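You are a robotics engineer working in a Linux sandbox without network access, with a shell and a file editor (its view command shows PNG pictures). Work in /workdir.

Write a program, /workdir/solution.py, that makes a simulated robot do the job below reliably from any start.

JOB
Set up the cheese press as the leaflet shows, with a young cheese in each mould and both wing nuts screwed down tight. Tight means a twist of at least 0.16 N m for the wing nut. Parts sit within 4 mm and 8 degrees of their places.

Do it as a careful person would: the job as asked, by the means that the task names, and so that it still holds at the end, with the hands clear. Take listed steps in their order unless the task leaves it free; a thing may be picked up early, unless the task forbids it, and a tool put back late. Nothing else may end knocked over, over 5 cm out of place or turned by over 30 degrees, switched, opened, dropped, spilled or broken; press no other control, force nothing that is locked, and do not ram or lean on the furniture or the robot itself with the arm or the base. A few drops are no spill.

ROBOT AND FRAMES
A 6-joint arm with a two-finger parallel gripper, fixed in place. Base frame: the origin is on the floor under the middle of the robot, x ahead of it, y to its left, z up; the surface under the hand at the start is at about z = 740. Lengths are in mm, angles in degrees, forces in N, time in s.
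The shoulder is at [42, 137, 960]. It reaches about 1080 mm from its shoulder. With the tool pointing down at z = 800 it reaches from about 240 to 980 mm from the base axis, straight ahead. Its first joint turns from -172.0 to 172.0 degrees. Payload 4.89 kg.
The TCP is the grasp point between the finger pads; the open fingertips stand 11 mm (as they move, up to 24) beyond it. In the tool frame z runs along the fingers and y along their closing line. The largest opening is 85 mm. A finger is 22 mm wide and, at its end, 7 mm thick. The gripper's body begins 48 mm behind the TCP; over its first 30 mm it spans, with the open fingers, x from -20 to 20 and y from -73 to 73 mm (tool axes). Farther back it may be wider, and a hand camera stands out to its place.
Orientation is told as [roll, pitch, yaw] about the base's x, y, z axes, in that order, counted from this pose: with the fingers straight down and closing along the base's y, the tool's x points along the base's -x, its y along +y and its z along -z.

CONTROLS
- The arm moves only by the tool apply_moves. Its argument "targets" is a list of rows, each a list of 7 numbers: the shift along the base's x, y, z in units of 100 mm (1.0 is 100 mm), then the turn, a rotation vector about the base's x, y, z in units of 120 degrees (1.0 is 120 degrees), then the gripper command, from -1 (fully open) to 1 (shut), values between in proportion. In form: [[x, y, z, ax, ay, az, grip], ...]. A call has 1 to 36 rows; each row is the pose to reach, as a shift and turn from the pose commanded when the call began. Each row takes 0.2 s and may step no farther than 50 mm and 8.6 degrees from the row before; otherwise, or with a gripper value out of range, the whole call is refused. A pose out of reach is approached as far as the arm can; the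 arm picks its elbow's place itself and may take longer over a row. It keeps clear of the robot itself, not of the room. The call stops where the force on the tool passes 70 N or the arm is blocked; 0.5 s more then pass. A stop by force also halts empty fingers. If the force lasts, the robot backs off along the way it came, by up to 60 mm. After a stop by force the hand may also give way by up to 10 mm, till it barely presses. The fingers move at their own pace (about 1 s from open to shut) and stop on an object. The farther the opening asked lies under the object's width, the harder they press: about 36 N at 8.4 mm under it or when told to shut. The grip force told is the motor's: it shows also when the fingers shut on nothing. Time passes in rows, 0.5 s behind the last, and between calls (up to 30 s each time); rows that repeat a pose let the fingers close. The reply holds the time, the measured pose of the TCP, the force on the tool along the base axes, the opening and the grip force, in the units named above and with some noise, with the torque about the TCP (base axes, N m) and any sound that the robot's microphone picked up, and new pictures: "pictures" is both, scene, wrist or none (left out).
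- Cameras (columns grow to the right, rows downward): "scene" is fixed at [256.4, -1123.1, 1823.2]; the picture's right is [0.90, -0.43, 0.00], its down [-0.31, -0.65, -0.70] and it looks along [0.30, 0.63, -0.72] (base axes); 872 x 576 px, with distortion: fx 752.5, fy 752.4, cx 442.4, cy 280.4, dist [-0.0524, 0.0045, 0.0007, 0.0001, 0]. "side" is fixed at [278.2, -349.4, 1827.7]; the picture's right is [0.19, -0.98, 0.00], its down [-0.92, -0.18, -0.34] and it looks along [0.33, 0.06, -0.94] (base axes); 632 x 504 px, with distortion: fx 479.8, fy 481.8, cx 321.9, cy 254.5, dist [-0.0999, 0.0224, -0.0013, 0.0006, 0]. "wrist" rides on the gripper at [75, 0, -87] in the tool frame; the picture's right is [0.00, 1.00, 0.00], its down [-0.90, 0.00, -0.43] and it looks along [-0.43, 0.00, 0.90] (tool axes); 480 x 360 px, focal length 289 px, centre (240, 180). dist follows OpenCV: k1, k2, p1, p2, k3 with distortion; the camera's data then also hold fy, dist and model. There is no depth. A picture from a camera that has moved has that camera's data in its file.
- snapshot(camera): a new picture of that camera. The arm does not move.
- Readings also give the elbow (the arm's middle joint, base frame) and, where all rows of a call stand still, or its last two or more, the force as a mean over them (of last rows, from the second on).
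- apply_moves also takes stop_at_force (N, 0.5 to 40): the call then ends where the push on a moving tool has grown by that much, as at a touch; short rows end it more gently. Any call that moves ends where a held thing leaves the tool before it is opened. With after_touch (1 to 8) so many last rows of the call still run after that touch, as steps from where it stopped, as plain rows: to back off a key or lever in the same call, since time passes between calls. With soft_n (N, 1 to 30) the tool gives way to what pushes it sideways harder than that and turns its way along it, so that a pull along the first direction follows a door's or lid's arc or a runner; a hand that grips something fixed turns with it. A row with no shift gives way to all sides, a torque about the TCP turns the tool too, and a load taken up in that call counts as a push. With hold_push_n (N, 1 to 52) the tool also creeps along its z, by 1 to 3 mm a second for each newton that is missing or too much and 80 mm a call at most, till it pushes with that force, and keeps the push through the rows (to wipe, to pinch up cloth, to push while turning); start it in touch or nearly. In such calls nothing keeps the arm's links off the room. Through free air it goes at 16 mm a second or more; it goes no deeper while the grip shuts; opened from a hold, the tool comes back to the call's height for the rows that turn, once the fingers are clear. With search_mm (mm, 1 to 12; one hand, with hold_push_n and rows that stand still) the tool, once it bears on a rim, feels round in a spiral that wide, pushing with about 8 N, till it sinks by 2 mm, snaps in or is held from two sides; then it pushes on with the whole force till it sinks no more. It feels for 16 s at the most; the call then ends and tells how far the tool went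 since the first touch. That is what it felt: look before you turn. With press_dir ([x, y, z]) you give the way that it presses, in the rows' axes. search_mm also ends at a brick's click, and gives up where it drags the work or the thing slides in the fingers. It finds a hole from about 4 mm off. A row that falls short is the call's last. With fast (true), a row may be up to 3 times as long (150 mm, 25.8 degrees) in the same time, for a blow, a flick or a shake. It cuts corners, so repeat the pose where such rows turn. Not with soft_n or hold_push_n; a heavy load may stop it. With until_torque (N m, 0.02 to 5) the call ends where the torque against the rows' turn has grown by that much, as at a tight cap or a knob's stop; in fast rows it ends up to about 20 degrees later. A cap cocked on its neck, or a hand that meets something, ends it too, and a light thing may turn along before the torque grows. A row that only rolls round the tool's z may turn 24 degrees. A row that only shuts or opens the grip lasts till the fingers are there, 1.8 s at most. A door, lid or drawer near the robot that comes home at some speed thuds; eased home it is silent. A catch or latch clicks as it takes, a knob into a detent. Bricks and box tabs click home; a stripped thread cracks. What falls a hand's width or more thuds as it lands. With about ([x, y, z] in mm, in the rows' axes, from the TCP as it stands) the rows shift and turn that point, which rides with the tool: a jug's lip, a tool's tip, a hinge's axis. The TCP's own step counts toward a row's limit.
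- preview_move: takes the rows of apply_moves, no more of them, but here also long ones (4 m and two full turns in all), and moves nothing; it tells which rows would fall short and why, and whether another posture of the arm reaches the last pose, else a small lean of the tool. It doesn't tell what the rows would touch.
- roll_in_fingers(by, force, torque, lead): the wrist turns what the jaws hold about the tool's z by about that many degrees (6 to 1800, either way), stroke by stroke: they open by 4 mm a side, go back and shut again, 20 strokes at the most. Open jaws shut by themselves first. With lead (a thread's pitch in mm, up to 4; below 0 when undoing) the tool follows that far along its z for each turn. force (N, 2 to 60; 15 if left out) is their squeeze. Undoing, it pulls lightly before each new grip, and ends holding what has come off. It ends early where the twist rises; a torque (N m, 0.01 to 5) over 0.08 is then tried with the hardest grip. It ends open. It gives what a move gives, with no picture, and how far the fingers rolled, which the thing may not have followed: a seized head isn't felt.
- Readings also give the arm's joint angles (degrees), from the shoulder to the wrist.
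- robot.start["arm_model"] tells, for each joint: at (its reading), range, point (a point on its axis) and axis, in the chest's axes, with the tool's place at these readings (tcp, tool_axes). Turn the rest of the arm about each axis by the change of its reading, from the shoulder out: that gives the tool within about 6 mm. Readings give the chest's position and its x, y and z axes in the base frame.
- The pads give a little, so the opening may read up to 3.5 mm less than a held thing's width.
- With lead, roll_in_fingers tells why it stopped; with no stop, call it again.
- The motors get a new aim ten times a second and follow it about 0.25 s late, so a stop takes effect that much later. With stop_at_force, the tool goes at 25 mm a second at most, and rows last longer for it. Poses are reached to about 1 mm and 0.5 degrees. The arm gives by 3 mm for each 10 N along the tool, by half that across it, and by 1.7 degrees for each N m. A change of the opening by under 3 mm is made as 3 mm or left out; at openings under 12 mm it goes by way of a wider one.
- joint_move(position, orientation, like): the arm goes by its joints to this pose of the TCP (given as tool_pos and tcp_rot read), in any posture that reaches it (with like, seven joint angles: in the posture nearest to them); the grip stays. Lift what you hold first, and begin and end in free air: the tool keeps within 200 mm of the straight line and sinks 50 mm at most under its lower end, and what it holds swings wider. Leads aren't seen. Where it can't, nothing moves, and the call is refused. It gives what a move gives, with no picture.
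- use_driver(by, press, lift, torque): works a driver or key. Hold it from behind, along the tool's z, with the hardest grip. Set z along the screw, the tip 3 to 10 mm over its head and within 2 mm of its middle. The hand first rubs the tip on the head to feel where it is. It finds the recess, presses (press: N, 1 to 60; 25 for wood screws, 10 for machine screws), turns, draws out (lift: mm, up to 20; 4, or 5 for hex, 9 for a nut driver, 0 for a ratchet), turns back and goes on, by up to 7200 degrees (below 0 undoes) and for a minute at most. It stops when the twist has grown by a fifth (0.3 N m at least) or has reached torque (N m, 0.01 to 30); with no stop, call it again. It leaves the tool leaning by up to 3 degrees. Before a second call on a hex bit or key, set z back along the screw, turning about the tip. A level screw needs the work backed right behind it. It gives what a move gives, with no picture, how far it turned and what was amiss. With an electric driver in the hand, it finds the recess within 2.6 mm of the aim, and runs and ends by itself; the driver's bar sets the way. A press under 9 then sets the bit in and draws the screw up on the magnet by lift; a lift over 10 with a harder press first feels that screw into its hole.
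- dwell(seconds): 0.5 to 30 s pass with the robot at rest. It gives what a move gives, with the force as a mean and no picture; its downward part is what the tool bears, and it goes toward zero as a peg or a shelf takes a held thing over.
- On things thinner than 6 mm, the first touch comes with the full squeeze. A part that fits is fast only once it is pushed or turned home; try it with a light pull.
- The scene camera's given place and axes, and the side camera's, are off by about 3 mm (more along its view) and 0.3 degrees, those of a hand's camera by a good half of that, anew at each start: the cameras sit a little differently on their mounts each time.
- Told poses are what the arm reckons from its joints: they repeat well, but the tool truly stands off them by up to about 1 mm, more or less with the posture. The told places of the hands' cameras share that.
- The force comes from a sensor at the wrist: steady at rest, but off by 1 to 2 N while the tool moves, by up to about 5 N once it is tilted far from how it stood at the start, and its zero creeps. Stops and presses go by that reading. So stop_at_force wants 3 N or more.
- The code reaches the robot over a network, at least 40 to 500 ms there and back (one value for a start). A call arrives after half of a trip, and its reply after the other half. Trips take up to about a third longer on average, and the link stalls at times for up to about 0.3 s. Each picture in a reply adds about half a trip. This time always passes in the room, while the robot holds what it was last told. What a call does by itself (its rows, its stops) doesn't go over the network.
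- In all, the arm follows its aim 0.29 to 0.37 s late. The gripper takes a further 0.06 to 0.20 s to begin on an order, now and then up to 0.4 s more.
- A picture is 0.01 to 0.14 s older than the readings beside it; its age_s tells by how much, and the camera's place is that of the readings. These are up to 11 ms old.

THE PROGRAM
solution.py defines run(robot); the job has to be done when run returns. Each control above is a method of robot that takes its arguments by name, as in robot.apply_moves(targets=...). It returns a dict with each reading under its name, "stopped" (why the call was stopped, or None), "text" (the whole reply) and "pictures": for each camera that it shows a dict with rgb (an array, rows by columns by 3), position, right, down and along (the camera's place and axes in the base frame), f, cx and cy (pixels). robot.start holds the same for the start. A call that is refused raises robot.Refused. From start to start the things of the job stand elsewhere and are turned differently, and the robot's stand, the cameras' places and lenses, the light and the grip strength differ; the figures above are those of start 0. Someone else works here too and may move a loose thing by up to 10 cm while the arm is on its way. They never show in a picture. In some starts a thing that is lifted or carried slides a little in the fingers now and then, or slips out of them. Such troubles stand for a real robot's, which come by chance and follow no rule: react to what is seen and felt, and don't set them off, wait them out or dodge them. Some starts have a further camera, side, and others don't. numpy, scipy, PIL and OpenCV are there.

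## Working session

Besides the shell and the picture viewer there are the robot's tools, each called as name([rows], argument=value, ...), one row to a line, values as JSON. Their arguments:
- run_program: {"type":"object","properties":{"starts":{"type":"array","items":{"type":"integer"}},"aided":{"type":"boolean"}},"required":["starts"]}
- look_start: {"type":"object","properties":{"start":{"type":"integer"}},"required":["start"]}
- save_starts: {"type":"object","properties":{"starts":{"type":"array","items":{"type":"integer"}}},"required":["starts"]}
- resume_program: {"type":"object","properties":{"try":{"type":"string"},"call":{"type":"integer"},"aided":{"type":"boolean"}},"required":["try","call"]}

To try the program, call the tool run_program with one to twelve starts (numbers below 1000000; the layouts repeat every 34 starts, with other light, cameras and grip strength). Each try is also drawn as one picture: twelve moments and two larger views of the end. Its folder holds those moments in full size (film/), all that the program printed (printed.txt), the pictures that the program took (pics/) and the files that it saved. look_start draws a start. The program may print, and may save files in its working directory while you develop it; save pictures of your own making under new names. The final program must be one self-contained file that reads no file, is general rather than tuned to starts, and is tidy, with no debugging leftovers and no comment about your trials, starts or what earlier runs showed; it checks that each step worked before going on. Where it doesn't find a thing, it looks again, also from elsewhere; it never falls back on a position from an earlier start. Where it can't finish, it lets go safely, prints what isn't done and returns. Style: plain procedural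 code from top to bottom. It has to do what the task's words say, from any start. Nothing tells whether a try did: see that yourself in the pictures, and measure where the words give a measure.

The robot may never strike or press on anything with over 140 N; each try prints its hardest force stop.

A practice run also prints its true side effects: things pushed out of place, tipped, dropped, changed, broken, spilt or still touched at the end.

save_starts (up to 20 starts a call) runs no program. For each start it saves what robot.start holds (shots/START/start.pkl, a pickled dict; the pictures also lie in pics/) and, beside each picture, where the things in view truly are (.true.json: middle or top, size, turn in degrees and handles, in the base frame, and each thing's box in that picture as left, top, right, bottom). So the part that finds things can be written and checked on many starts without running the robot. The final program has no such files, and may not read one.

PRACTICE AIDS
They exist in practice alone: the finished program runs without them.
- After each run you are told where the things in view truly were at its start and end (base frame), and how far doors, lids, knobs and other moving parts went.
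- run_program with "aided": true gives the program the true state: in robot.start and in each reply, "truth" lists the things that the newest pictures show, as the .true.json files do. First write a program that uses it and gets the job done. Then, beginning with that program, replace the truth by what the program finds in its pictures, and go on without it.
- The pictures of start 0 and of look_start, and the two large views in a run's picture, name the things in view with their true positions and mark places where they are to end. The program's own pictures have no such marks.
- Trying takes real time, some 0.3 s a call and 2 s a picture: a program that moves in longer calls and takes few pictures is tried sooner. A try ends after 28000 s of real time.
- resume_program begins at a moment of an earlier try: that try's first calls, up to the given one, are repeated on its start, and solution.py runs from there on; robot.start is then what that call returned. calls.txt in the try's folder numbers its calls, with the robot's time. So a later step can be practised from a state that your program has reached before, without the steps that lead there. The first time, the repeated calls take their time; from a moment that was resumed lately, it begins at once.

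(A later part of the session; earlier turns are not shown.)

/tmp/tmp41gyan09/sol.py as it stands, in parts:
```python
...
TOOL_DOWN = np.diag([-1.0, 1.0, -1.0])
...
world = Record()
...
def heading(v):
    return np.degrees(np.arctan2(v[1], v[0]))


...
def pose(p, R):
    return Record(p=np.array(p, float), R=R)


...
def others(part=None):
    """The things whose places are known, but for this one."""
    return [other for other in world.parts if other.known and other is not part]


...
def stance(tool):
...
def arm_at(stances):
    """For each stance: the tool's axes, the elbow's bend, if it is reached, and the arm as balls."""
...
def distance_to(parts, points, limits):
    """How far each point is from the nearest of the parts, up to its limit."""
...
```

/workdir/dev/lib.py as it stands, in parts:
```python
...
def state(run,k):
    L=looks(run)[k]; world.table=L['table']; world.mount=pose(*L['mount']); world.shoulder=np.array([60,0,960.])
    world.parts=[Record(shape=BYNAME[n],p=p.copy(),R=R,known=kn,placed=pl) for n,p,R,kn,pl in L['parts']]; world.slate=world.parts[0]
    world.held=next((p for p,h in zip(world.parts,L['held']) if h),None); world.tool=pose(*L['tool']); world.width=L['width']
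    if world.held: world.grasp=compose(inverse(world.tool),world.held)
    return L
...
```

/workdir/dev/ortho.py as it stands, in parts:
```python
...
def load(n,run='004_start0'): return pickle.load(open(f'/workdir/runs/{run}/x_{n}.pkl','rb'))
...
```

run_program(starts=[52,93,125,138,139,140,141,143,146,150,156,160], aided=true)

```text
start 52: the program ran to its end; ended at 1476 s after 772 calls; force stops 0; side effects: none; picture: runs/024_start52/film.png
truly, at the start (base frame, mm): cheese press slate middle [739.0, 376.0, 834.0], turned -91.0 degrees; whey tray middle [559.0, 412.0, 750.0], turned 102.0 degrees; cheese mould middle [734.0, 660.0, 775.0], turned 170.0 degrees; young cheese middle [538.0, 577.0, 760.0], turned -42.0 degrees; beech follower middle [923.0, 600.0, 768.0], turned 63.0 degrees; press spring middle [608.0, 624.0, 756.0], turned -22.0 degrees; cheese mould middle [745.0, 21.0, 775.0], turned 81.0 degrees; young cheese middle [756.0, 152.0, 760.0], turned -76.0 degrees; beech follower middle [615.0, 22.0, 768.0], turned 10.0 degrees; press spring middle [583.0, 194.0, 756.0], turned 72.0 degrees; oak press bar middle [839.0, 365.0, 748.0], turned -89.0 degrees; wing nut middle [964.0, 357.0, 749.0], turned 104.0 degrees; wing nut middle [474.0, 141.0, 749.0], turned 169.0 degrees
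truly, at the end (base frame, mm): cheese press slate middle [739.0, 376.0, 834.0], turned -91.0 degrees; whey tray middle [738.0, 377.0, 776.0], turned 88.0 degrees; cheese mould middle [739.0, 422.0, 805.0], turned 143.0 degrees; young cheese middle [739.0, 422.0, 794.0], turned -80.0 degrees; beech follower middle [737.0, 332.0, 842.0], turned 52.0 degrees; press spring middle [740.0, 492.0, 902.0], turned -32.0 degrees; cheese mould middle [736.0, 332.0, 805.0], turned 122.0 degrees; young cheese middle [737.0, 332.0, 794.0], turned -38.0 degrees; beech follower middle [739.0, 422.0, 842.0], turned 40.0 degrees; press spring middle [737.0, 260.0, 902.0], turned 72.0 degrees; oak press bar middle [739.0, 376.0, 878.0], turned -91.0 degrees; wing nut middle [741.0, 492.0, 930.0], turned 44.0 degrees; wing nut middle [736.0, 260.0, 930.0], turned -152.0 degrees
Trouble: the wing nut is not where it was.
Trouble: the wing nut is not where it was.
Trouble: the wing nut is not where it was.
Trouble: the wing nut has rolled over.
Trouble: the wing nut has rolled over.
Trouble: the wing nut has rolled over.
Trouble: the wing nut is not where it was.
Trouble: the wing nut does not sit in its place.
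Trouble: the wing nut was not gripped.
wing nut tightened to 0.25 N m
wing nut tightened to 0.25 N m
The press is set up.
sim 1475.6 cpu 60

start 93: the program ran to its end; ended at 1017 s after 525 calls; force stops 0; side effects: none; picture: runs/024_start93/film.png
truly, at the start (base frame, mm): cheese press slate middle [789.0, 282.0, 834.0], turned -90.0 degrees; whey tray middle [576.0, 364.0, 750.0], turned -166.0 degrees; cheese mould middle [890.0, 507.0, 775.0], turned 9.0 degrees; young cheese middle [695.0, 606.0, 760.0], turned 16.0 degrees; beech follower middle [797.0, 510.0, 768.0], turned 27.0 degrees; press spring middle [762.0, 590.0, 756.0], turned 170.0 degrees; cheese mould middle [895.0, 39.0, 775.0], turned -57.0 degrees; young cheese middle [724.0, 71.0, 760.0], turned 79.0 degrees; beech follower middle [763.0, -117.0, 768.0], turned -137.0 degrees; press spring middle [986.0, 258.0, 756.0], turned 92.0 degrees; oak press bar middle [895.0, 282.0, 748.0], turned -88.0 degrees; wing nut middle [641.0, 501.0, 749.0], turned -48.0 degrees; wing nut middle [593.0, 72.0, 749.0], turned -73.0 degrees
truly, at the end (base frame, mm): cheese press slate middle [788.0, 282.0, 834.0], turned -90.0 degrees; whey tray middle [789.0, 281.0, 776.0], turned 90.0 degrees; cheese mould middle [789.0, 325.0, 805.0], turned -37.0 degrees; young cheese middle [788.0, 237.0, 794.0], turned 9.0 degrees; beech follower middle [788.0, 236.0, 842.0], turned 18.0 degrees; press spring middle [789.0, 166.0, 902.0], turned 147.0 degrees; cheese mould middle [788.0, 236.0, 805.0], turned 2.0 degrees; young cheese middle [789.0, 325.0, 794.0], turned 90.0 degrees; beech follower middle [789.0, 325.0, 842.0], turned -107.0 degrees; press spring middle [787.0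, 398.0, 902.0], turned 107.0 degrees; oak press bar middle [789.0, 282.0, 878.0], turned -89.0 degrees; wing nut middle [789.0, 166.0, 930.0], turned -158.0 degrees; wing nut middle [787.0, 398.0, 930.0], turned 37.0 degrees
Trouble: the mould has left the fingers.
Trouble: the mould is not where it was.
wing nut tightened to 0.26 N m
wing nut tightened to 0.27 N m
The press is set up.
sim 1016.6 cpu 39

start 125: the program ran to its end; ended at 1048 s after 514 calls; force stops 0; side effects: none; picture: runs/024_start125/film.png
truly, at the start (base frame, mm): cheese press slate middle [623.0, 250.0, 834.0], turned -90.0 degrees; whey tray middle [454.0, 261.0, 750.0], turned -64.0 degrees; cheese mould middle [569.0, 569.0, 775.0], turned -124.0 degrees; young cheese middle [822.0, 569.0, 760.0], turned -85.0 degrees; beech follower middle [423.0, 436.0, 768.0], turned -97.0 degrees; press spring middle [449.0, 660.0, 756.0], turned 114.0 degrees; cheese mould middle [497.0, 67.0, 775.0], turned 70.0 degrees; young cheese middle [567.0, -115.0, 760.0], turned 90.0 degrees; beech follower middle [699.0, -66.0, 768.0], turned -85.0 degrees; press spring middle [732.0, 109.0, 756.0], turned -98.0 degrees; oak press bar middle [813.0, 374.0, 748.0], turned -43.0 degrees; wing nut middle [347.0, 455.0, 749.0], turned -112.0 degrees; wing nut middle [647.0, 13.0, 749.0], turned -127.0 degrees; cheese press leaflet middle [911.0, -50.0, 873.0], turned -91.0 degrees
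truly, at the end (base frame, mm): cheese press slate middle [623.0, 250.0, 834.0], turned -90.0 degrees; whey tray middle [623.0, 250.0, 776.0], turned -90.0 degrees; cheese mould middle [622.0, 295.0, 805.0], turned -157.0 degrees; young cheese middle [623.0, 295.0, 794.0], turned -108.0 degrees; beech follower middle [622.0, 295.0, 842.0], turned -117.0 degrees; press spring middle [623.0, 365.0, 902.0], turned 83.0 degrees; cheese mould middle [623.0, 205.0, 805.0], turned 119.0 degrees; young cheese middle [624.0, 207.0, 794.0], turned 132.0 degrees; beech follower middle [622.0, 206.0, 842.0], turned -54.0 degrees; press spring middle [623.0, 135.0, 902.0], turned -100.0 degrees; oak press bar middle [623.0, 251.0, 878.0], turned -90.0 degrees; wing nut middle [623.0, 366.0, 930.0], turned -54.0 degrees; wing nut middle [623.0, 134.0, 930.0], turned 22.0 degrees
wing nut tightened to 0.26 N m
wing nut tightened to 0.25 N m
The press is set up.
sim 1047.9 cpu 27

start 138: the program ran to its end; ended at 1049 s after 527 calls; force stops 0; side effects: none; picture: runs/024_start138/film.png
truly, at the start (base frame, mm): cheese press slate middle [739.0, 261.0, 834.0], turned -88.0 degrees; whey tray middle [498.0, 192.0, 750.0], turned 20.0 degrees; cheese mould middle [626.0, 508.0, 775.0], turned 18.0 degrees; young cheese middle [805.0, 561.0, 760.0], turned 49.0 degrees; beech follower middle [483.0, 377.0, 768.0], turned 126.0 degrees; press spring middle [643.0, 437.0, 756.0], turned 112.0 degrees; cheese mould middle [614.0, -43.0, 775.0], turned -44.0 degrees; young cheese middle [751.0, 66.0, 760.0], turned -14.0 degrees; beech follower middle [584.0, 74.0, 768.0], turned 175.0 degrees; press spring middle [621.0, -137.0, 756.0], turned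 101.0 degrees; oak press bar middle [887.0, 336.0, 748.0], turned -80.0 degrees; wing nut middle [770.0, 462.0, 749.0], turned -91.0 degrees; wing nut middle [785.0, -65.0, 749.0], turned 127.0 degrees; cheese press leaflet middle [944.0, -63.0, 873.0], turned -85.0 degrees
truly, at the end (base frame, mm): cheese press slate middle [739.0, 260.0, 834.0], turned -88.0 degrees; whey tray middle [739.0, 260.0, 776.0], turned 92.0 degrees; cheese mould middle [737.0, 306.0, 805.0], turned -10.0 degrees; young cheese middle [741.0, 214.0, 794.0], turned 33.0 degrees; beech follower middle [738.0, 305.0, 842.0], turned 100.0 degrees; press spring middle [734.0, 376.0, 902.0], turned 102.0 degrees; cheese mould middle [741.0, 215.0, 805.0], turned 10.0 degrees; young cheese middle [737.0, 306.0, 794.0], turned -21.0 degrees; beech follower middle [742.0, 215.0, 842.0], turned -165.0 degrees; press spring middle [743.0, 145.0, 902.0], turned 131.0 degrees; oak press bar middle [739.0, 261.0, 878.0], turned -88.0 degrees; wing nut middle [743.0, 144.0, 930.0], turned 19.0 degrees; wing nut middle [734.0, 376.0, 930.0], turned 40.0 degrees
Trouble: the follower has shifted.
wing nut tightened to 0.25 N m
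wing nut tightened to 0.25 N m
The press is set up.
sim 1048.4 cpu 29

start 139: the program ran to its end; ended at 1173 s after 534 calls; force stops 0; side effects: none; picture: runs/024_start139/film.png
truly, at the start (base frame, mm): cheese press slate middle [725.0, 315.0, 834.0], turned -86.0 degrees; whey tray middle [501.0, 260.0, 750.0], turned 18.0 degrees; cheese mould middle [945.0, 489.0, 775.0], turned -28.0 degrees; young cheese middle [523.0, 490.0, 760.0], turned 122.0 degrees; beech follower middle [615.0, 524.0, 768.0], turned -8.0 degrees; press spring middle [606.0, 435.0, 756.0], turned -102.0 degrees; cheese mould middle [593.0, 40.0, 775.0], turned 6.0 degrees; young cheese middle [703.0, -20.0, 760.0], turned -2.0 degrees; beech follower middle [510.0, -18.0, 768.0], turned -96.0 degrees; press spring middle [925.0, 285.0, 756.0], turned -21.0 degrees; oak press bar middle [838.0, 300.0, 748.0], turned -90.0 degrees; wing nut middle [574.0, 628.0, 749.0], turned -79.0 degrees; wing nut middle [709.0, 93.0, 749.0], turned 6.0 degrees
truly, at the end (base frame, mm): cheese press slate middle [725.0, 314.0, 834.0], turned -86.0 degrees; whey tray middle [725.0, 315.0, 776.0], turned 95.0 degrees; cheese mould middle [728.0, 270.0, 805.0], turned 7.0 degrees; young cheese middle [727.0, 271.0, 794.0], turned 120.0 degrees; beech follower middle [728.0, 271.0, 842.0], turned -18.0 degrees; press spring middle [734.0, 200.0, 902.0], turned -115.0 degrees; cheese mould middle [720.0, 359.0, 805.0], turned 26.0 degrees; young cheese middle [720.0, 359.0, 794.0], turned 19.0 degrees; beech follower middle [721.0, 359.0, 842.0], turned -57.0 degrees; press spring middle [716.0, 430.0, 902.0], turned -15.0 degrees; oak press bar middle [725.0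, 315.0, 878.0], turned -86.0 degrees; wing nut middle [734.0, 199.0, 930.0], turned -157.0 degrees; wing nut middle [716.0, 430.0, 930.0], turned -137.0 degrees
Trouble: the arm was held up (stopped in row 31: the arm was blocked (hand on something outside); the commanded pose is now the measured one).
wing nut tightened to 0.25 N m
wing nut tightened to 0.25 N m
The press is set up.
sim 1172.5 cpu 32

start 140: the program ran to its end; ended at 1157 s after 605 calls; force stops 0; side effects: none; picture: runs/024_start140/film.png
truly, at the start (base frame, mm): cheese press slate middle [664.0, 289.0, 834.0], turned -90.0 degrees; whey tray middle [432.0, 270.0, 750.0], turned 63.0 degrees; cheese mould middle [421.0, 490.0, 775.0], turned 172.0 degrees; young cheese middle [641.0, 561.0, 760.0], turned -101.0 degrees; beech follower middle [853.0, 556.0, 768.0], turned 154.0 degrees; press spring middle [781.0, 354.0, 756.0], turned 94.0 degrees; cheese mould middle [439.0, -3.0, 775.0], turned 54.0 degrees; young cheese middle [765.0, -90.0, 760.0], turned 49.0 degrees; beech follower middle [601.0, 6.0, 768.0], turned 63.0 degrees; press spring middle [663.0, 15.0, 756.0], turned 95.0 degrees; oak press bar middle [780.0, 135.0, 748.0], turned -92.0 degrees; wing nut middle [926.0, 400.0, 749.0], turned -131.0 degrees; wing nut middle [574.0, 119.0, 749.0], turned 8.0 degrees
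truly, at the end (base frame, mm): cheese press slate middle [664.0, 289.0, 834.0], turned -90.0 degrees; whey tray middle [665.0, 289.0, 776.0], turned 90.0 degrees; cheese mould middle [664.0, 245.0, 805.0], turned 164.0 degrees; young cheese middle [664.0, 245.0, 794.0], turned -101.0 degrees; beech follower middle [664.0, 334.0, 842.0], turned 127.0 degrees; press spring middle [665.0, 405.0, 902.0], turned 104.0 degrees; cheese mould middle [665.0, 334.0, 805.0], turned 83.0 degrees; young cheese middle [665.0, 333.0, 794.0], turned 69.0 degrees; beech follower middle [665.0, 244.0, 842.0], turned 103.0 degrees; press spring middle [663.0, 173.0, 902.0], turned 113.0 degrees; oak press bar middle [664.0, 289.0, 878.0], turned -90.0 degrees; wing nut middle [665.0, 405.0, 930.0], turned 40.0 degrees; wing nut middle [663.0, 173.0, 930.0], turned 142.0 degrees
Trouble: the wing nut has rolled over.
Trouble: the wing nut is not where it was.
Trouble: the cheese has left the fingers.
wing nut tightened to 0.27 N m
wing nut tightened to 0.26 N m
The press is set up.
sim 1157.2 cpu 35

start 141: the program ran to its end; ended at 1057 s after 530 calls; force stops 0; side effects: none; picture: runs/024_start141/film.png
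truly, at the start (base frame, mm): cheese press slate middle [673.0, 250.0, 834.0], turned -90.0 degrees; whey tray middle [434.0, 336.0, 750.0], turned -2.0 degrees; cheese mould middle [764.0, 482.0, 775.0], turned -70.0 degrees; young cheese middle [492.0, 636.0, 760.0], turned 34.0 degrees; beech follower middle [426.0, 460.0, 768.0], turned 81.0 degrees; press spring middle [561.0, 256.0, 756.0], turned 145.0 degrees; cheese mould middle [461.0, 136.0, 775.0], turned -32.0 degrees; young cheese middle [629.0, 21.0, 760.0], turned 60.0 degrees; beech follower middle [509.0, -116.0, 768.0], turned 159.0 degrees; press spring middle [630.0, -114.0, 756.0], turned -112.0 degrees; oak press bar middle [850.0, 418.0, 748.0], turned -90.0 degrees; wing nut middle [661.0, 584.0, 749.0], turned 25.0 degrees; wing nut middle [720.0, -65.0, 749.0], turned 69.0 degrees
truly, at the end (base frame, mm): cheese press slate middle [673.0, 250.0, 834.0], turned -90.0 degrees; whey tray middle [673.0, 250.0, 776.0], turned -90.0 degrees; cheese mould middle [672.0, 294.0, 805.0], turned -77.0 degrees; young cheese middle [671.0, 203.0, 794.0], turned -7.0 degrees; beech follower middle [672.0, 294.0, 842.0], turned 50.0 degrees; press spring middle [673.0, 366.0, 902.0], turned 153.0 degrees; cheese mould middle [672.0, 204.0, 805.0], turned -10.0 degrees; young cheese middle [671.0, 293.0, 794.0], turned 121.0 degrees; beech follower middle [672.0, 204.0, 842.0], turned -157.0 degrees; press spring middle [673.0, 134.0, 902.0], turned -81.0 degrees; oak press bar middle [673.0, 249.0, 878.0], turned -90.0 degrees; wing nut middle [673.0, 134.0, 930.0], turned 139.0 degrees; wing nut middle [673.0, 366.0, 930.0], turned 158.0 degrees
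Trouble: the mould has left the fingers.
Trouble: the cheese has left the fingers.
wing nut tightened to 0.25 N m
wing nut tightened to 0.26 N m
The press is set up.
sim 1056.5 cpu 28

start 143: the program ran to its end; ended at 1156 s after 549 calls; force stops 0; side effects: none; picture: runs/024_start143/film.png
truly, at the start (base frame, mm): cheese press slate middle [679.0, 216.0, 834.0], turned -94.0 degrees; whey tray middle [453.0, 169.0, 750.0], turned 29.0 degrees; cheese mould middle [640.0, 437.0, 775.0], turned -2.0 degrees; young cheese middle [740.0, 518.0, 760.0], turned -31.0 degrees; beech follower middle [505.0, 432.0, 768.0], turned -163.0 degrees; press spring middle [605.0, 589.0, 756.0], turned -94.0 degrees; cheese mould middle [538.0, 11.0, 775.0], turned 92.0 degrees; young cheese middle [656.0, -108.0, 760.0], turned -121.0 degrees; beech follower middle [754.0, -203.0, 768.0], turned -71.0 degrees; press spring middle [687.0, 27.0, 756.0], turned -93.0 degrees; oak press bar middle [810.0, 261.0, 748.0], turned -87.0 degrees; wing nut middle [738.0, 402.0, 749.0], turned -90.0 degrees; wing nut middle [617.0, -1.0, 749.0], turned -137.0 degrees
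truly, at the end (base frame, mm): cheese press slate middle [679.0, 215.0, 834.0], turned -94.0 degrees; whey tray middle [679.0, 215.0, 776.0], turned 86.0 degrees; cheese mould middle [675.0, 171.0, 805.0], turned 31.0 degrees; young cheese middle [682.0, 262.0, 794.0], turned -63.0 degrees; beech follower middle [682.0, 261.0, 842.0], turned 167.0 degrees; press spring middle [670.0, 99.0, 902.0], turned -133.0 degrees; cheese mould middle [681.0, 261.0, 805.0], turned 113.0 degrees; young cheese middle [675.0, 173.0, 794.0], turned -94.0 degrees; beech follower middle [675.0, 171.0, 842.0], turned -41.0 degrees; press spring middle [687.0, 330.0, 902.0], turned -63.0 degrees; oak press bar middle [678.0, 216.0, 878.0], turned -94.0 degrees; wing nut middle [687.0, 331.0, 930.0], turned -87.0 degrees; wing nut middle [670.0, 100.0, 930.0], turned -137.0 degrees
Trouble: the mould is not where it was.
Trouble: the spring has left the fingers.
wing nut tightened to 0.25 N m
wing nut tightened to 0.26 N m
The press is set up.
sim 1155.2 cpu 31

start 146: the program ran to its end; ended at 1047 s after 522 calls; force stops 0; side effects: none; picture: runs/024_start146/film.png
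truly, at the start (base frame, mm): cheese press slate middle [672.0, 305.0, 834.0], turned -85.0 degrees; whey tray middle [432.0, 353.0, 750.0], turned 26.0 degrees; cheese mould middle [838.0, 487.0, 775.0], turned -76.0 degrees; young cheese middle [531.0, 660.0, 760.0], turned 53.0 degrees; beech follower middle [656.0, 604.0, 768.0], turned -152.0 degrees; press spring middle [524.0, 539.0, 756.0], turned -5.0 degrees; cheese mould middle [485.0, -24.0, 775.0], turned 24.0 degrees; young cheese middle [711.0, 23.0, 760.0], turned -15.0 degrees; beech follower middle [914.0, 298.0, 768.0], turned 76.0 degrees; press spring middle [466.0, 98.0, 756.0], turned 178.0 degrees; oak press bar middle [803.0, 288.0, 748.0], turned -94.0 degrees; wing nut middle [527.0, 490.0, 749.0], turned 0.0 degrees; wing nut middle [471.0, 189.0, 749.0], turned -2.0 degrees; cheese press leaflet middle [952.0, 5.0, 873.0], turned -87.0 degrees
truly, at the end (base frame, mm): cheese press slate middle [672.0, 305.0, 834.0], turned -85.0 degrees; whey tray middle [671.0, 305.0, 776.0], turned 94.0 degrees; cheese mould middle [674.0, 260.0, 805.0], turned -66.0 degrees; young cheese middle [667.0, 349.0, 794.0], turned 26.0 degrees; beech follower middle [674.0, 260.0, 842.0], turned -172.0 degrees; press spring middle [662.0, 420.0, 902.0], turned -15.0 degrees; cheese mould middle [667.0, 349.0, 805.0], turned 55.0 degrees; young cheese middle [674.0, 260.0, 794.0], turned 14.0 degrees; beech follower middle [667.0, 349.0, 842.0], turned 86.0 degrees; press spring middle [682.0, 189.0, 902.0], turned -163.0 degrees; oak press bar middle [672.0, 305.0, 878.0], turned -85.0 degrees; wing nut middle [662.0, 420.0, 930.0], turned -137.0 degrees; wing nut middle [682.0, 189.0, 930.0],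 turned 23.0 degrees
wing nut tightened to 0.27 N m
wing nut tightened to 0.25 N m
The press is set up.
sim 1046.9 cpu 30

start 150: the program ran to its end; ended at 1009 s after 556 calls; force stops 0; side effects: none; picture: runs/024_start150/film.png
truly, at the start (base frame, mm): cheese press slate middle [684.0, -6.0, 834.0], turned -86.0 degrees; whey tray middle [471.0, -71.0, 750.0], turned 4.0 degrees; cheese mould middle [516.0, 233.0, 775.0], turned 56.0 degrees; young cheese middle [686.0, 362.0, 760.0], turned 71.0 degrees; beech follower middle [539.0, 113.0, 768.0], turned 88.0 degrees; press spring middle [910.0, 136.0, 756.0], turned 160.0 degrees; cheese mould middle [552.0, -217.0, 775.0], turned -30.0 degrees; young cheese middle [666.0, -467.0, 760.0], turned -93.0 degrees; beech follower middle [608.0, -339.0, 768.0], turned 63.0 degrees; press spring middle [480.0, -344.0, 756.0], turned -173.0 degrees; oak press bar middle [799.0, -48.0, 748.0], turned -92.0 degrees; wing nut middle [435.0, 51.0, 749.0], turned 100.0 degrees; wing nut middle [918.0, -28.0, 749.0], turned 175.0 degrees
truly, at the end (base frame, mm): cheese press slate middle [684.0, -6.0, 834.0], turned -86.0 degrees; whey tray middle [683.0, -5.0, 776.0], turned 94.0 degrees; cheese mould middle [680.0, 39.0, 805.0], turned 57.0 degrees; young cheese middle [680.0, 40.0, 794.0], turned 21.0 degrees; beech follower middle [680.0, 39.0, 842.0], turned 79.0 degrees; press spring middle [676.0, 110.0, 902.0], turned 167.0 degrees; cheese mould middle [686.0, -50.0, 805.0], turned 40.0 degrees; young cheese middle [686.0, -51.0, 794.0], turned -52.0 degrees; beech follower middle [687.0, -51.0, 842.0], turned 73.0 degrees; press spring middle [691.0, -122.0, 902.0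], turned -143.0 degrees; oak press bar middle [683.0, -6.0, 878.0], turned -86.0 degrees; wing nut middle [691.0, -121.0, 930.0], turned 172.0 degrees; wing nut middle [676.0, 110.0, 930.0], turned 19.0 degrees
Trouble: the follower has shifted.
wing nut tightened to 0.30 N m
wing nut tightened to 0.26 N m
The press is set up.
sim 1008.6 cpu 33

start 156: the program ran to its end; ended at 950 s after 528 calls; force stops 0; side effects: none; picture: runs/024_start156/film.png
truly, at the start (base frame, mm): cheese press slate middle [673.0, 350.0, 834.0], turned -90.0 degrees; whey tray middle [455.0, 444.0, 750.0], turned -105.0 degrees; cheese mould middle [452.0, 615.0, 775.0], turned 152.0 degrees; young cheese middle [638.0, 670.0, 760.0], turned 82.0 degrees; beech follower middle [895.0, 557.0, 768.0], turned -68.0 degrees; press spring middle [614.0, 576.0, 756.0], turned -154.0 degrees; cheese mould middle [413.0, 268.0, 775.0], turned 142.0 degrees; young cheese middle [681.0, 135.0, 760.0], turned -105.0 degrees; beech follower middle [498.0, 18.0, 768.0], turned 169.0 degrees; press spring middle [566.0, 35.0, 756.0], turned 48.0 degrees; oak press bar middle [911.0, 314.0, 748.0], turned -145.0 degrees; wing nut middle [565.0, 346.0, 749.0], turned 101.0 degrees; wing nut middle [677.0, 61.0, 749.0], turned -79.0 degrees
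truly, at the end (base frame, mm): cheese press slate middle [673.0, 350.0, 834.0], turned -90.0 degrees; whey tray middle [672.0, 350.0, 776.0], turned -90.0 degrees; cheese mould middle [673.0, 305.0, 805.0], turned 142.0 degrees; young cheese middle [674.0, 304.0, 794.0], turned 73.0 degrees; beech follower middle [672.0, 305.0, 842.0], turned -68.0 degrees; press spring middle [672.0, 234.0, 902.0], turned 176.0 degrees; cheese mould middle [672.0, 396.0, 805.0], turned 131.0 degrees; young cheese middle [671.0, 396.0, 794.0], turned -95.0 degrees; beech follower middle [671.0, 395.0, 842.0], turned -161.0 degrees; press spring middle [672.0, 466.0, 902.0], turned 87.0 degrees; oak press bar middle [673.0, 350.0, 878.0], turned -90.0 degrees; wing nut middle [673.0, 466.0, 930.0], turned -134.0 degrees; wing nut middle [673.0, 234.0, 930.0], turned -41.0 degrees
wing nut tightened to 0.25 N m
wing nut tightened to 0.27 N m
The press is set up.
sim 950.2 cpu 27

start 160: the program ran to its end; ended at 1026 s after 476 calls; force stops 0; side effects: none; picture: runs/024_start160/film.png
truly, at the start (base frame, mm): cheese press slate middle [685.0, 274.0, 834.0], turned 88.0 degrees; whey tray middle [421.0, -152.0, 750.0], turned -10.0 degrees; cheese mould middle [563.0, 351.0, 775.0], turned -105.0 degrees; young cheese middle [523.0, 177.0, 760.0], turned -175.0 degrees; beech follower middle [639.0, 500.0, 768.0], turned -85.0 degrees; press spring middle [721.0, 512.0, 756.0], turned 107.0 degrees; cheese mould middle [584.0, -206.0, 775.0], turned 130.0 degrees; young cheese middle [418.0, 97.0, 760.0], turned 86.0 degrees; beech follower middle [473.0, 18.0, 768.0], turned -147.0 degrees; press spring middle [773.0, -92.0, 756.0], turned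 -175.0 degrees; oak press bar middle [879.0, 397.0, 748.0], turned 64.0 degrees; wing nut middle [574.0, 597.0, 749.0], turned 36.0 degrees; wing nut middle [667.0, 33.0, 749.0], turned -135.0 degrees; cheese press leaflet middle [923.0, -44.0, 873.0], turned -85.0 degrees
truly, at the end (base frame, mm): cheese press slate middle [686.0, 274.0, 834.0], turned 88.0 degrees; whey tray middle [686.0, 275.0, 776.0], turned 87.0 degrees; cheese mould middle [684.0, 229.0, 805.0], turned -105.0 degrees; young cheese middle [688.0, 319.0, 794.0], turned -178.0 degrees; beech follower middle [688.0, 320.0, 842.0], turned -104.0 degrees; press spring middle [681.0, 158.0, 902.0], turned 74.0 degrees; cheese mould middle [688.0, 320.0, 805.0], turned -170.0 degrees; young cheese middle [682.0, 229.0, 794.0], turned 120.0 degrees; beech follower middle [684.0, 229.0, 842.0], turned -117.0 degrees; press spring middle [690.0, 390.0, 902.0], turned -134.0 degrees; oak press bar middle [686.0, 274.0, 878.0], turned 88.0 degrees; wing nut middle [690.0, 390.0, 930.0], turned -141.0 degrees; wing nut middle [681.0, 158.0, 930.0], turned -159.0 degrees
wing nut tightened to 0.25 N m
wing nut tightened to 0.25 N m
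The press is set up.
sim 1025.4 cpu 44
```

```bash
cd /workdir && cat dev/lg.sh; W=260 dev/lg.sh 024_start139 'blocked' 14 1 14
```

```text
#!/bin/bash
# compact log: lg.sh RUN FROM_PATTERN N [SKIP]
f=/workdir/runs/$1/log.txt; n=$(grep -n -E "$2" $f | sed -n "${4:-1}p" | cut -d: -f1)
tail -n +$((n-${5:-0})) $f | head -${3:-40} | sed -E -e 's/\[4.0, 4.0, 0, [0-9], 0, [0-9]\]/T/' -e 's/: the force on the tool changed.*//' -e 's/-0\.0/0/g' -e 's/\b0\.0\b/0/g' -e 's/, /,/g' | cut -c1-${W:-210}
  fit wing nut v1 T s=0.62 moved [1.1,-0.3,0] [-9.7,-1.8,3.3] at [585.4,630.7,749.1] err [0.3,0,0.2] tilt 89.7/90 dyaw 2.5
  fit wing nut v1 T s=0.52 moved [1.1,-0.3,0] [-5.6,-1.0,3.0] at [585.4,630.6,749.1] err [0.3,0,0.2] tilt 89.9/90 dyaw 2.3
  fit wing nut v1 T s=0.40 moved [6.6,0.9,0] [0,0,-0.3] at [589.2,630.9,753.3] err [5.8,1.2,-1.9] tilt 123.0/90 dyaw -1.0
  fit wing nut v1 T s=0.38 moved [1.6,-0.3,0] [0,0,0.2] at [584.2,629.8,753.3] err [0.9,0,-1.9] tilt 123.0/90 dyaw -0.5
    53 t123.3 n3 [564.8,625.8,809.6] [-0.2,-30.1,10.9] F [0.3,1.4,-0.5] T 08 w 56.4 0 
    54 t126.9 n13 stop_=5 [564.8,626.3,764.9] [-0.2,-30.1,10.9] F [0.3,0.7,-0.5] T 03 w 56.4 0.1 
  lower short 0.3
    55 LOOK 20
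  fit wing nut v1 [1.5,1.5,0,4,0,8] s=0.84 moved [1.4,0.6,0] [-1.1,-0.2,-1.5] at [586.9,630.4,749.1] err [1.7,0.5,0.1] tilt 90.0/90 dyaw -1.7
    56 t129.8 n2 [564.7,626.2,765.1] [-0.2,-30.1,10.9] F [0.5,0.9,-0.3] T 05 w 43.9 23.6 
    57 LOOK 21
  fit wing nut v1 [1,0.5,0.1,6,0.3,1] s=0.81 moved [-0.1,0.1,0] [0,0,0] at [586.9,630.1,749.1] err [1.7,0.2,0.1] tilt 90.0/90 dyaw -1.7
    58 t131.8 n3 [564.8,625.8,795.0] [-0.2,-30.1,10.9] F [0.5,1.2,-1.3] T -0.1 w 43.9 23.8 
put_down  cpu 17
```

```bash
cd /workdir && grep -nE '^(!!|take|put_down|level|drag|recover|put_in|screw|check_seated|insert)' runs/024_start52/log.txt | cut -c1-110 | awk '{printf "%s; ", $0} END {print ""}' | cut -c1-6000
```

```text
69:take follower tilt-58 c23 cpu 14; 85:put_down  cpu 14; 99:take wing nut tilt30 c12 cpu 15; 123:put_down  cpu 15; 136:take mould tilt16 c6 cpu 18; 151:put_down  cpu 19; 164:drag_clear wing nut  cpu 19; 194:!! drag_clear the wing nut is not where it was; 195:recover cpu 20; 207:drag_clear wing nut  cpu 23; 221:!! drag_clear the wing nut is not where it was; 222:recover cpu 23; 232:drag_clear wing nut  cpu 24; 262:!! drag_clear the wing nut is not where it was; 263:recover cpu 24; 275:drag_clear wing nut  cpu 26; 289:!! drag_clear the wing nut has rolled over; 290:recover cpu 27; 300:drag_clear wing nut  cpu 27; 314:!! drag_clear the wing nut has rolled over; 315:recover cpu 28; 325:drag_clear wing nut  cpu 28; 339:!! drag_clear the wing nut has rolled over; 340:recover cpu 29; 352:drag_clear wing nut  cpu 32; 382:!! drag_clear the wing nut is not where it was; 383:recover cpu 32; 395:take wing nut tilt16 c21 cpu 35; 418:put_down  cpu 36; 440:level_wings wing nut cpu 36; 469:take wing nut tilt0 c0 cpu 37; 492:put_down  cpu 38; 514:take wing nut tilt30 c31 cpu 39; 537:put_down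  cpu 39; 551:put_in tray slate  cpu 40; 552:take tray tilt0 c0 cpu 40; 567:insert tray slate   cpu 40; 578:check_seated tray slate  cpu 40; 585:put_in mould tray  cpu 41; 586:take mould tilt0 c0 cpu 41; 601:insert mould tray   cpu 41; 613:check_seated mould tray  cpu 41; 617:put_in mould tray  cpu 42; 618:take mould tilt0 c0 cpu 42; 632:insert mould tray   cpu 42; 644:check_seated mould tray  cpu 42; 648:put_in cheese mould  cpu 42; 649:take cheese tilt0 c0 cpu 42; 666:insert cheese mould   cpu 43; 678:check_seated cheese mould  cpu 43; 681:put_in cheese mould  cpu 43; 682:take cheese tilt0 c0 cpu 43; 696:insert cheese mould   cpu 43; 708:check_seated cheese mould  cpu 43; 711:put_in follower mould  cpu 43; 712:take follower tilt0 c0 cpu 44; 727:insert follower mould   cpu 44; 739:check_seated follower mould  cpu 44; 742:put_in follower mould  cpu 44; 743:take follower tilt0 c0 cpu 44; 757:insert follower mould   cpu 44; 769:check_seated follower mould  cpu 45; 792:put_in bar slate  cpu 47; 793:take bar tilt0 c0 cpu 47; 810:insert bar slate   cpu 48; 821:check_seated bar slate  cpu 48; 824:put_in spring slate  cpu 48; 825:take spring tilt0 c0 cpu 48; 840:insert spring slate   cpu 48; 851:check_seated spring slate  cpu 48; 854:put_in spring slate  cpu 48; 855:take spring tilt0 c0 cpu 48; 869:insert spring slate   cpu 49; 880:check_seated spring slate  cpu 49; 883:put_in wing nut slate  cpu 49; 884:take wing nut tilt0 c0 cpu 49; 899:insert wing nut slate   cpu 49; 915:check_seated wing nut slate  cpu 50; 918:put_in wing nut slate  cpu 50; 919:take wing nut tilt0 c0 cpu 50; 933:insert wing nut slate   cpu 50; 950:insert wing nut slate   cpu 50; 967:insert wing nut slate   cpu 50; 985:check_seated wing nut slate  cpu 51; 1007:!! check_seated the wing nut does not sit in its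 place; 1008:!! put_in the wing nut does not sit in its place; 1009:recover cpu 52; 1020:put_in wing nut slate  cpu 54; 1021:take wing nut tilt-20 c8 cpu 54; 1041:!! take the wing nut was not gripped; 1042:!! put_in the wing nut was not gripped; 1043:recover cpu 55; 1055:put_in wing nut slate  cpu 57; 1056:take wing nut tilt28 c26 cpu 57; 1071:put_down  cpu 57; 1084:take wing nut tilt0 c0 cpu 57; 1098:insert wing nut slate   cpu 58; 1114:check_seated wing nut slate  cpu 58; 1117:screw_down wing nut cpu 58; 1240:screw_down wing nut cpu 59; 
```

```bash
cd /workdir && W=330 dev/lg.sh 024_start139 'was blocked|blocked' 1 1 0; grep -n -i -E 'block|^!!' runs/024_start139/log.txt | cut -c1-400; n=$(grep -n -E '^!!' runs/024_start139/log.txt | head -1 | cut -d: -f1); sed -n "$((n-12)),$((n+14))p" runs/024_start139/log.txt | cut -c1-260
```

```text
    59 t138.9 n31 [566.1,403.1,809.3] [6.5,58.8,-45.5] F [-2.0,0.7,-2.3] T -0.1 w 43.9 23.1 the wrist leant on something,up to 74 N | hardest press of base,trunk or arm so far: 71 N | stops so far: 1 | stopped in row 31: the arm was blocked (hand on something outside); the commanded pose is now the measured one
122:    59 t138.9 n31 [566.1, 403.1, 809.3] [6.5, 58.8, -45.5] F [-2.0, 0.7, -2.3] T -0.1 w 43.9 23.1 the wrist leant on something, up to 74 N | hardest press of base, trunk or arm so far: 71 N | stops so far: 1 | stopped in row 31: the arm was blocked (hand on something outside); the commanded pose is now the measured one
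123:!! put_down the arm was held up (stopped in row 31: the arm was blocked (hand on something outside); the commanded pose is now the measured one)
  fit wing nut v1 [4.0, 4.0, 0, 0, 0, 8] s=0.38 moved [1.6, -0.3, 0.0] [0.0, 0.0, 0.2] at [584.2, 629.8, 753.3] err [0.9, 0.0, -1.9] tilt 123.0/90 dyaw -0.5
    53 t123.3 n3 [564.8, 625.8, 809.6] [-0.2, -30.1, 10.9] F [0.3, 1.4, -0.5] T -0.08 w 56.4 0.0 
    54 t126.9 n13 stop_=5 [564.8, 626.3, 764.9] [-0.2, -30.1, 10.9] F [0.3, 0.7, -0.5] T -0.03 w 56.4 0.1 
  lower short 0.3
    55 LOOK 20
  fit wing nut v1 [1.5, 1.5, 0, 4, 0, 8] s=0.84 moved [1.4, 0.6, 0.0] [-1.1, -0.2, -1.5] at [586.9, 630.4, 749.1] err [1.7, 0.5, 0.1] tilt 90.0/90 dyaw -1.7
    56 t129.8 n2 [564.7, 626.2, 765.1] [-0.2, -30.1, 10.9] F [0.5, 0.9, -0.3] T -0.05 w 43.9 23.6 
    57 LOOK 21
  fit wing nut v1 [1, 0.5, 0.1, 6, 0.3, 1] s=0.81 moved [-0.1, 0.1, -0.0] [0.0, -0.0, 0.0] at [586.9, 630.1, 749.1] err [1.7, 0.2, 0.1] tilt 90.0/90 dyaw -1.7
    58 t131.8 n3 [564.8, 625.8, 795.0] [-0.2, -30.1, 10.9] F [0.5, 1.2, -1.3] T -0.1 w 43.9 23.8 
put_down  cpu 17
    59 t138.9 n31 [566.1, 403.1, 809.3] [6.5, 58.8, -45.5] F [-2.0, 0.7, -2.3] T -0.1 w 43.9 23.1 the wrist leant on something, up to 74 N | hardest press of base, trunk or arm so far: 71 N | stops so far: 1 | stopped in row 31: the arm was blocked (hand on so
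!! put_down the arm was held up (stopped in row 31: the arm was blocked (hand on something outside); the commanded pose is now the measured one)
recover cpu 17
    60 t140.9 n5 [566.1, 403.0, 872.8] [6.2, 59.0, -45.8] F [-2.0, 0.8, -2.5] T -0.1 w 43.9 23.3 the wrist leant on something, up to 17 N | hardest press of base, trunk or arm so far: 71 N | stops so far: 1
    61 t145.0 n16 [530.6, 635.7, 990.2] [-0.3, 0.2, -9.5] F [-0.2, -0.3, 0.0] T 0.0 w 43.9 24.3 hardest press of base, trunk or arm so far: 71 N | stops so far: 1
    62 LOOK 22
    63 t148.7 n11 [545.6, 594.5, 990.4] [0.0, 0.2, 50.3] F [0.0, 0.7, -0.4] T 0.02 w 43.9 23.8 hardest press of base, trunk or arm so far: 71 N | stops so far: 1
    64 LOOK 23
    65 t152.3 n11 [588.6, 587.1, 990.5] [0.0, 0.2, 110.6] F [-0.5, 0.1, 0.0] T 0.0 w 43.9 23.9 hardest press of base, trunk or arm so far: 71 N | stops so far: 1
    66 LOOK 24
put_down  cpu 17
    67 t156.9 n15 [549.0, 377.8, 789.5] [-0.1, -29.7, 85.9] F [-0.9, 1.6, -0.7] T -0.02 w 43.9 23.5 hardest press of base, trunk or arm so far: 71 N | stops so far: 1
    68 LOOK 25
  fit wing nut v1 [0.1, 0.1, 0.1, 0.1, 0.3, 0.2] s=0.79 moved [0.0, -0.0, -0.0] [-0.1, 0.0, -0.0] at [551.0, 400.2, 773.3] err [-0.2, 1.9, -0.6] tilt 89.6/85 dyaw -0.6
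  check_grasp support 0.79/0.81 grasp [-11.5, -0.3, 25.2] err [-0.2, 1.9, -0.6] tilt 89.6/85 dyaw -0.6
    69 t159.0 n3 [549.0, 378.0, 779.7] [0.1, -30.1, 85.7] F [-1.0, 1.3, -1.3] T -0.03 w 43.9 24.5 hardest press of base, trunk or arm so far: 71 N | stops so far: 1
```

```bash
cd /workdir && cat dev/lib.py | head -70; sed -n 120,123p runs/024_start139/log.txt | cut -c1-200; sed -n 55,62p runs/024_start139/calls.txt | cut -c1-300; ls runs/024_start139; grep -n -l -i "leant" runs/*/log.txt
```

```text
import sys,glob,pickle,json,time,numpy as np,cv2,types
np.set_printoptions(precision=2,suppress=True,linewidth=200)
src=''.join(open(f).read() for f in sorted(glob.glob('/workdir/src/[a-y]_*.py')))
import os,tempfile; _d=tempfile.mkdtemp(); open(_d+'/sol.py','w').write(src)
sys.path.insert(0,_d); sys.path.insert(0,'/workdir/dev')
from sol import *
import sol
from reach import truth
SH={'slate':SLATE,'leaflet':LEAFLET,'tray':TRAY,'bar':BAR,'mould':MOULD,'cheese':CHEESE,'follower':FOLLOWER,'spring':SPRING,'nut':NUT}
def reset():
    world.table=740.; world.parts=[]; world.wood=None; world.held=None; world.mishaps=0; world.chance=np.random.default_rng(0)
    world.mount=pose([75,0,-87],np.array([[0,1,0],[-.9026,0,-.4305],[-.4305,0,.9026]]).T)
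def lv(f):
    w=pickle.load(open(f,'rb')); return make_view(w,pose(w['tool_pos'],w['R']),w['opening'])
def tparts(T):
    out=[]
    for t in T:
        s=SH[t['name'].split()[-1]]; out.append(make_part(s,t['centre'],turn(Z,t['yaw']+90*(s is LEAFLET))@turn(X,t['tilt'])))
    return out
def draw(view,parts,zoom=None,size=480):
    im=np.ascontiguousarray(view.rgb[:,:,::-1]).astype(np.uint8); A=np.array([[2,0,.5],[0,2,.5]],float); sz=(960,720)
    if zoom is not None:
        uv=project(view,zoom.p+zoom.shape.corners@zoom.R.T); uv=np.clip(uv,0,[480,360]); m=(uv.min(0)+uv.max(0))/2; h=(uv.max(0)-uv.min(0)).max()/2+10; s=size/2/h
        A=np.array([[s,0,size/2-m[0]*s],[0,s,size/2-m[1]*s]]); sz=(size,size)
    im=cv2.warpAffine(im,A,sz,flags=cv2.INTER_CUBIC)
    for p in parts:
        for m in edge_matches(p,[view],2):
            uv=m.target-m.normals*m.offset[:,None]
            for q,ok in zip(uv*A[0,0]+A[:,2],m.found&(abs(m.offset)<1.1)):
                cv2.circle(im,(int(round(q[0])),int(round(q[1]))),1,(0,255,0) if ok else (0,0,255),-1)
    return im
def sheet(ims,k,f='/workdir/dev/v.png'):
    ims=list(ims)
    while len(ims)%k: ims.append(ims[0]*0)
    cv2.imwrite(f,np.vstack([np.hstack(ims[i:i+k]) for i in range(0,len(ims),k)]))
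def tparts(T):
    out=[]
    for t in T:
        s=SH[t['name'].split()[-1]]; out.append(make_part(s,t['centre'],turn(Z,t['yaw']+90*(s is LEAFLET))@turn(X,t['tilt'])))
    return out
def survey_views(s,pat='x_s?.pkl'):
    V=[lv(f) for f in sorted(glob.glob(f'/workdir/runs/009_start{s}/'+pat))]
    return V
STARTS=[1,2,4,8,9,13,17,18,20,22,28,30]
def fitted(s):
    P,m=pickle.load(open(f'/workdir/dev/fit{s}.pkl','rb')); return [Record(shape=[x for x in SH.values() if x.name==n][0],p=p,R=R,placed=False,known=True) for n,p,R in P],m
BYNAME={s.name:s for s in SHAPES}
_L={}
def looks(run):
    if run not in _L: _L[run]=pickle.load(open(f'/workdir/runs/{run}/looks.pkl','rb'))
    return _L[run]
def state(run,k):
    L=looks(run)[k]; world.table=L['table']; world.mount=pose(*L['mount']); world.shoulder=np.array([60,0,960.])
    world.parts=[Record(shape=BYNAME[n],p=p.copy(),R=R,known=kn,placed=pl) for n,p,R,kn,pl in L['parts']]; world.slate=world.parts[0]
    world.held=next((p for p,h in zip(world.parts,L['held']) if h),None); world.tool=pose(*L['tool']); world.width=L['width']
    if world.held: world.grasp=compose(inverse(world.tool),world.held)
    return L
def rview(run,k):
    L=looks(run)[k]; F=sorted(glob.glob(f'/workdir/runs/{run}/pics/*_wrist.png'))[1:]
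    return make_view(dict(rgb=cv2.imread(F[k])[:,:,::-1],f=L['f'],cx=240,cy=180),pose(*L['tool']),L['width'])
def label(im,t): cv2.putText(im,str(t),(4,16),0,.55,(0,255,255),2); return im
    58 t131.8 n3 [564.8, 625.8, 795.0] [-0.2, -30.1, 10.9] F [0.5, 1.2, -1.3] T -0.1 w 43.9 23.8 
put_down  cpu 17
    59 t138.9 n31 [566.1, 403.1, 809.3] [6.5, 58.8, -45.5] F [-2.0, 0.7, -2.3] T -0.1 w 43.9 23.1 the wrist leant on something, up to 74 N | hardest press of base, trunk or arm so far: 71 N | stops so
!! put_down the arm was held up (stopped in row 31: the arm was blocked (hand on something outside); the commanded pose is now the measured one)
55 127.2 s snapshot
56 129.8 s apply_moves
57 130.1 s snapshot
58 131.8 s apply_moves
59 138.9 s apply_moves
60 140.9 s apply_moves
61 145.0 s apply_moves
62 145.4 s snapshot
calls.txt
film
film.png
log.txt
looks.pkl
pics
printed.txt
solution.py
runs/010_start10/log.txt
runs/010_start33/log.txt
runs/024_start139/log.txt
```

```bash
cd /workdir/dev && grep -n -i "leant" ../runs/010_start10/log.txt ../runs/010_start33/log.txt | cut -c1-330 | head -6; cat > t24.py <<'E'
from lib import *
run='024_start139'
L=state(run,21)
st=pickle.load(open('/workdir/shots/3/start.pkl','rb'))
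world.shoulder=np.add(st["chest position"], st["arm_model"]["point"][0]); print(world.shoulder)
world.wall=1100
for p in world.parts: print(p.shape.name,p.p,p.known, round(heading(p.R[:,0])))
def tp(p,r): return pose(p,Rotation.from_euler('xyz',r,degrees=True).as_matrix()@TOOL_DOWN)
t=tp([566.1,403.1,809.3],[6.5,58.8,-45.5])
s=stance(t); a=arm_at(s[None]); print(s[:3],np.degrees(s[3:]),a.bend)
d=distance_to(others(world.held),a.balls[0],200)-a.radii
for b,r,x in zip(a.balls[0],a.radii,d): print(b,r,round(x,1))
print(open(f'/workdir/runs/{run}/printed.txt').read()[:600])
E
python3 t24.py; grep -n "LOOK 0\b" -B3 ../runs/024_start139/log.txt | cut -c1-200 | head
```

```text
../runs/010_start10/log.txt:115:    73 t161.7 n9 stop_=4 [527.7, 482.5, 773.3] [-0.1, 60.3, -179.5] F [-1.8, 1.2, -0.2] T -0.09 w 44.0 27.8 the forearm leant on something, up to 67 N | hardest press of base, trunk or arm so far: 67 N
../runs/010_start10/log.txt:119:    74 t163.6 n5 [527.4, 479.6, 830.6] [1.0, 59.8, -178.8] F [-1.3, 1.3, -1.2] T -0.12 w 44.0 26.9 the forearm leant on something, up to 68 N | hardest press of base, trunk or arm so far: 68 N
../runs/010_start33/log.txt:53:    34 t79.6 n13 stop_=5 [850.3, 469.3, 779.1] [1.0, -30.2, -52.0] F [-1.4, -0.2, 1.2] T 0.11 w 56.4 0.1 the forearm leant on something, up to 59 N | hardest press of base, trunk or arm so far: 58 N
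../runs/010_start33/log.txt:57:    35 t80.9 n2 [850.3, 469.3, 779.2] [1.0, -30.2, -52.0] F [-1.1, 0.1, 1.1] T 0.08 w 56.4 0.0 the forearm leant on something, up to 60 N | hardest press of base, trunk or arm so far: 60 N
../runs/010_start33/log.txt:58:    36 t82.9 n5 [847.1, 467.4, 830.0] [-0.3, -30.0, -51.4] F [-1.7, -0.1, 0.1] T 0.12 w 56.4 0.2 the forearm leant on something, up to 60 N | hardest press of base, trunk or arm so far: 60 N
[ 60.   -0.1 960.1]
slate [724.76 314.35 739.4 ] True 94
leaflet [1003.92  -12.14  739.4 ] True -2
tray [500.34 260.6  739.4 ] True 18
bar [837.26 299.74 739.4 ] True 90
mould [550.19 139.54 739.4 ] True -15
follower [614.68 523.79 739.4 ] True 0
cheese [522.26 489.94 739.4 ] True 0
spring [605.65 434.74 739.4 ] True 0
wing nut [587.01 629.93 749.11] True -81
mould [592.22  39.59 739.4 ] True 0
follower [509.45 -17.91 739.4 ] True 0
cheese [702.08 -20.24 739.4 ] True 0
spring [923.65 284.26 739.4 ] True 0
wing nut [707.31 104.47 749.1 ] True 6
[566.1 403.1 809.3] [37.81 40.65 40.43] [89.14]
[ 348.85   71.74 1264.49] 65 135.0
[ 339.31  130.98 1264.49] 65 135.0
[ 329.77  190.22 1264.49] 65 135.0
[ 392.19   53.4  1226.79] 57 143.0
[ 409.06   56.12 1210.63] 57 143.0
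[ 425.93   58.84 1194.47] 57 143.0
[ 442.81   61.55 1178.31] 57 143.0
[ 459.68   64.27 1162.15] 57 143.0
[ 476.55   66.99 1145.99] 57 143.0
[ 493.42   69.7  1129.83] 57 143.0
[ 510.29   72.42 1113.67] 57 143.0
[ 527.17   75.14 1097.51] 57 143.0
[ 544.04   77.86 1081.35] 57 143.0
[ 560.91   80.57 1065.19] 57 143.0
[ 577.78   83.29 1049.03] 57 143.0
[ 594.65   86.01 1032.87] 57 143.0
[ 611.53   88.73 1016.71] 57 126.7
[ 628.4    91.44 1000.55] 57 106.9
[645.27  94.16 984.39] 57 87.5
[628.62 125.92 995.16] 41 99.6
[625.44 145.66 995.16] 41 93.9
[622.26 165.41 995.16] 41 89.6
[619.08 185.15 995.16] 41 88.8
[615.9  204.9  995.16] 41 91.5
[612.72 224.64 995.16] 41 96.1
[690.71 237.21 933.86] 41 12.7
[673.81 234.48 947.14] 41 27.8
[656.91 231.76 960.42] 41 45.7
[640.01 229.04 973.7 ] 41 65.0
[623.12 226.32 986.99] 41 84.3
[ 606.22  223.6  1000.27] 41 103.6
[ 589.32  220.88 1013.55] 41 124.1
[682.99 247.49 926.14] 41 25.2
[672.69 261.2  915.84] 41 42.3
[662.39 274.91 905.55] 41 59.3
[652.09 288.62 895.25] 41 76.4
[641.8  302.33 884.96] 41 71.9
[631.5  316.04 874.67] 41 65.5
Trouble: the arm was held up (stopped in row 31: the arm was blocked (hand on something outside); the commanded pose is now the measured one).
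wing nut tightened to 0.25 N m
wing nut tightened to 0.25 N m
The press is set up.
sim 1172.5 cpu 32

1-find_everything cpu 0
2-    1 t2.2 n7 [400.2, 68.9, 1129.5] [0.2, -0.1, 0.0] F [-0.1, 0.6, 0.0] T 0.01 w 85.2 0.0 
3:    2 LOOK 0
```

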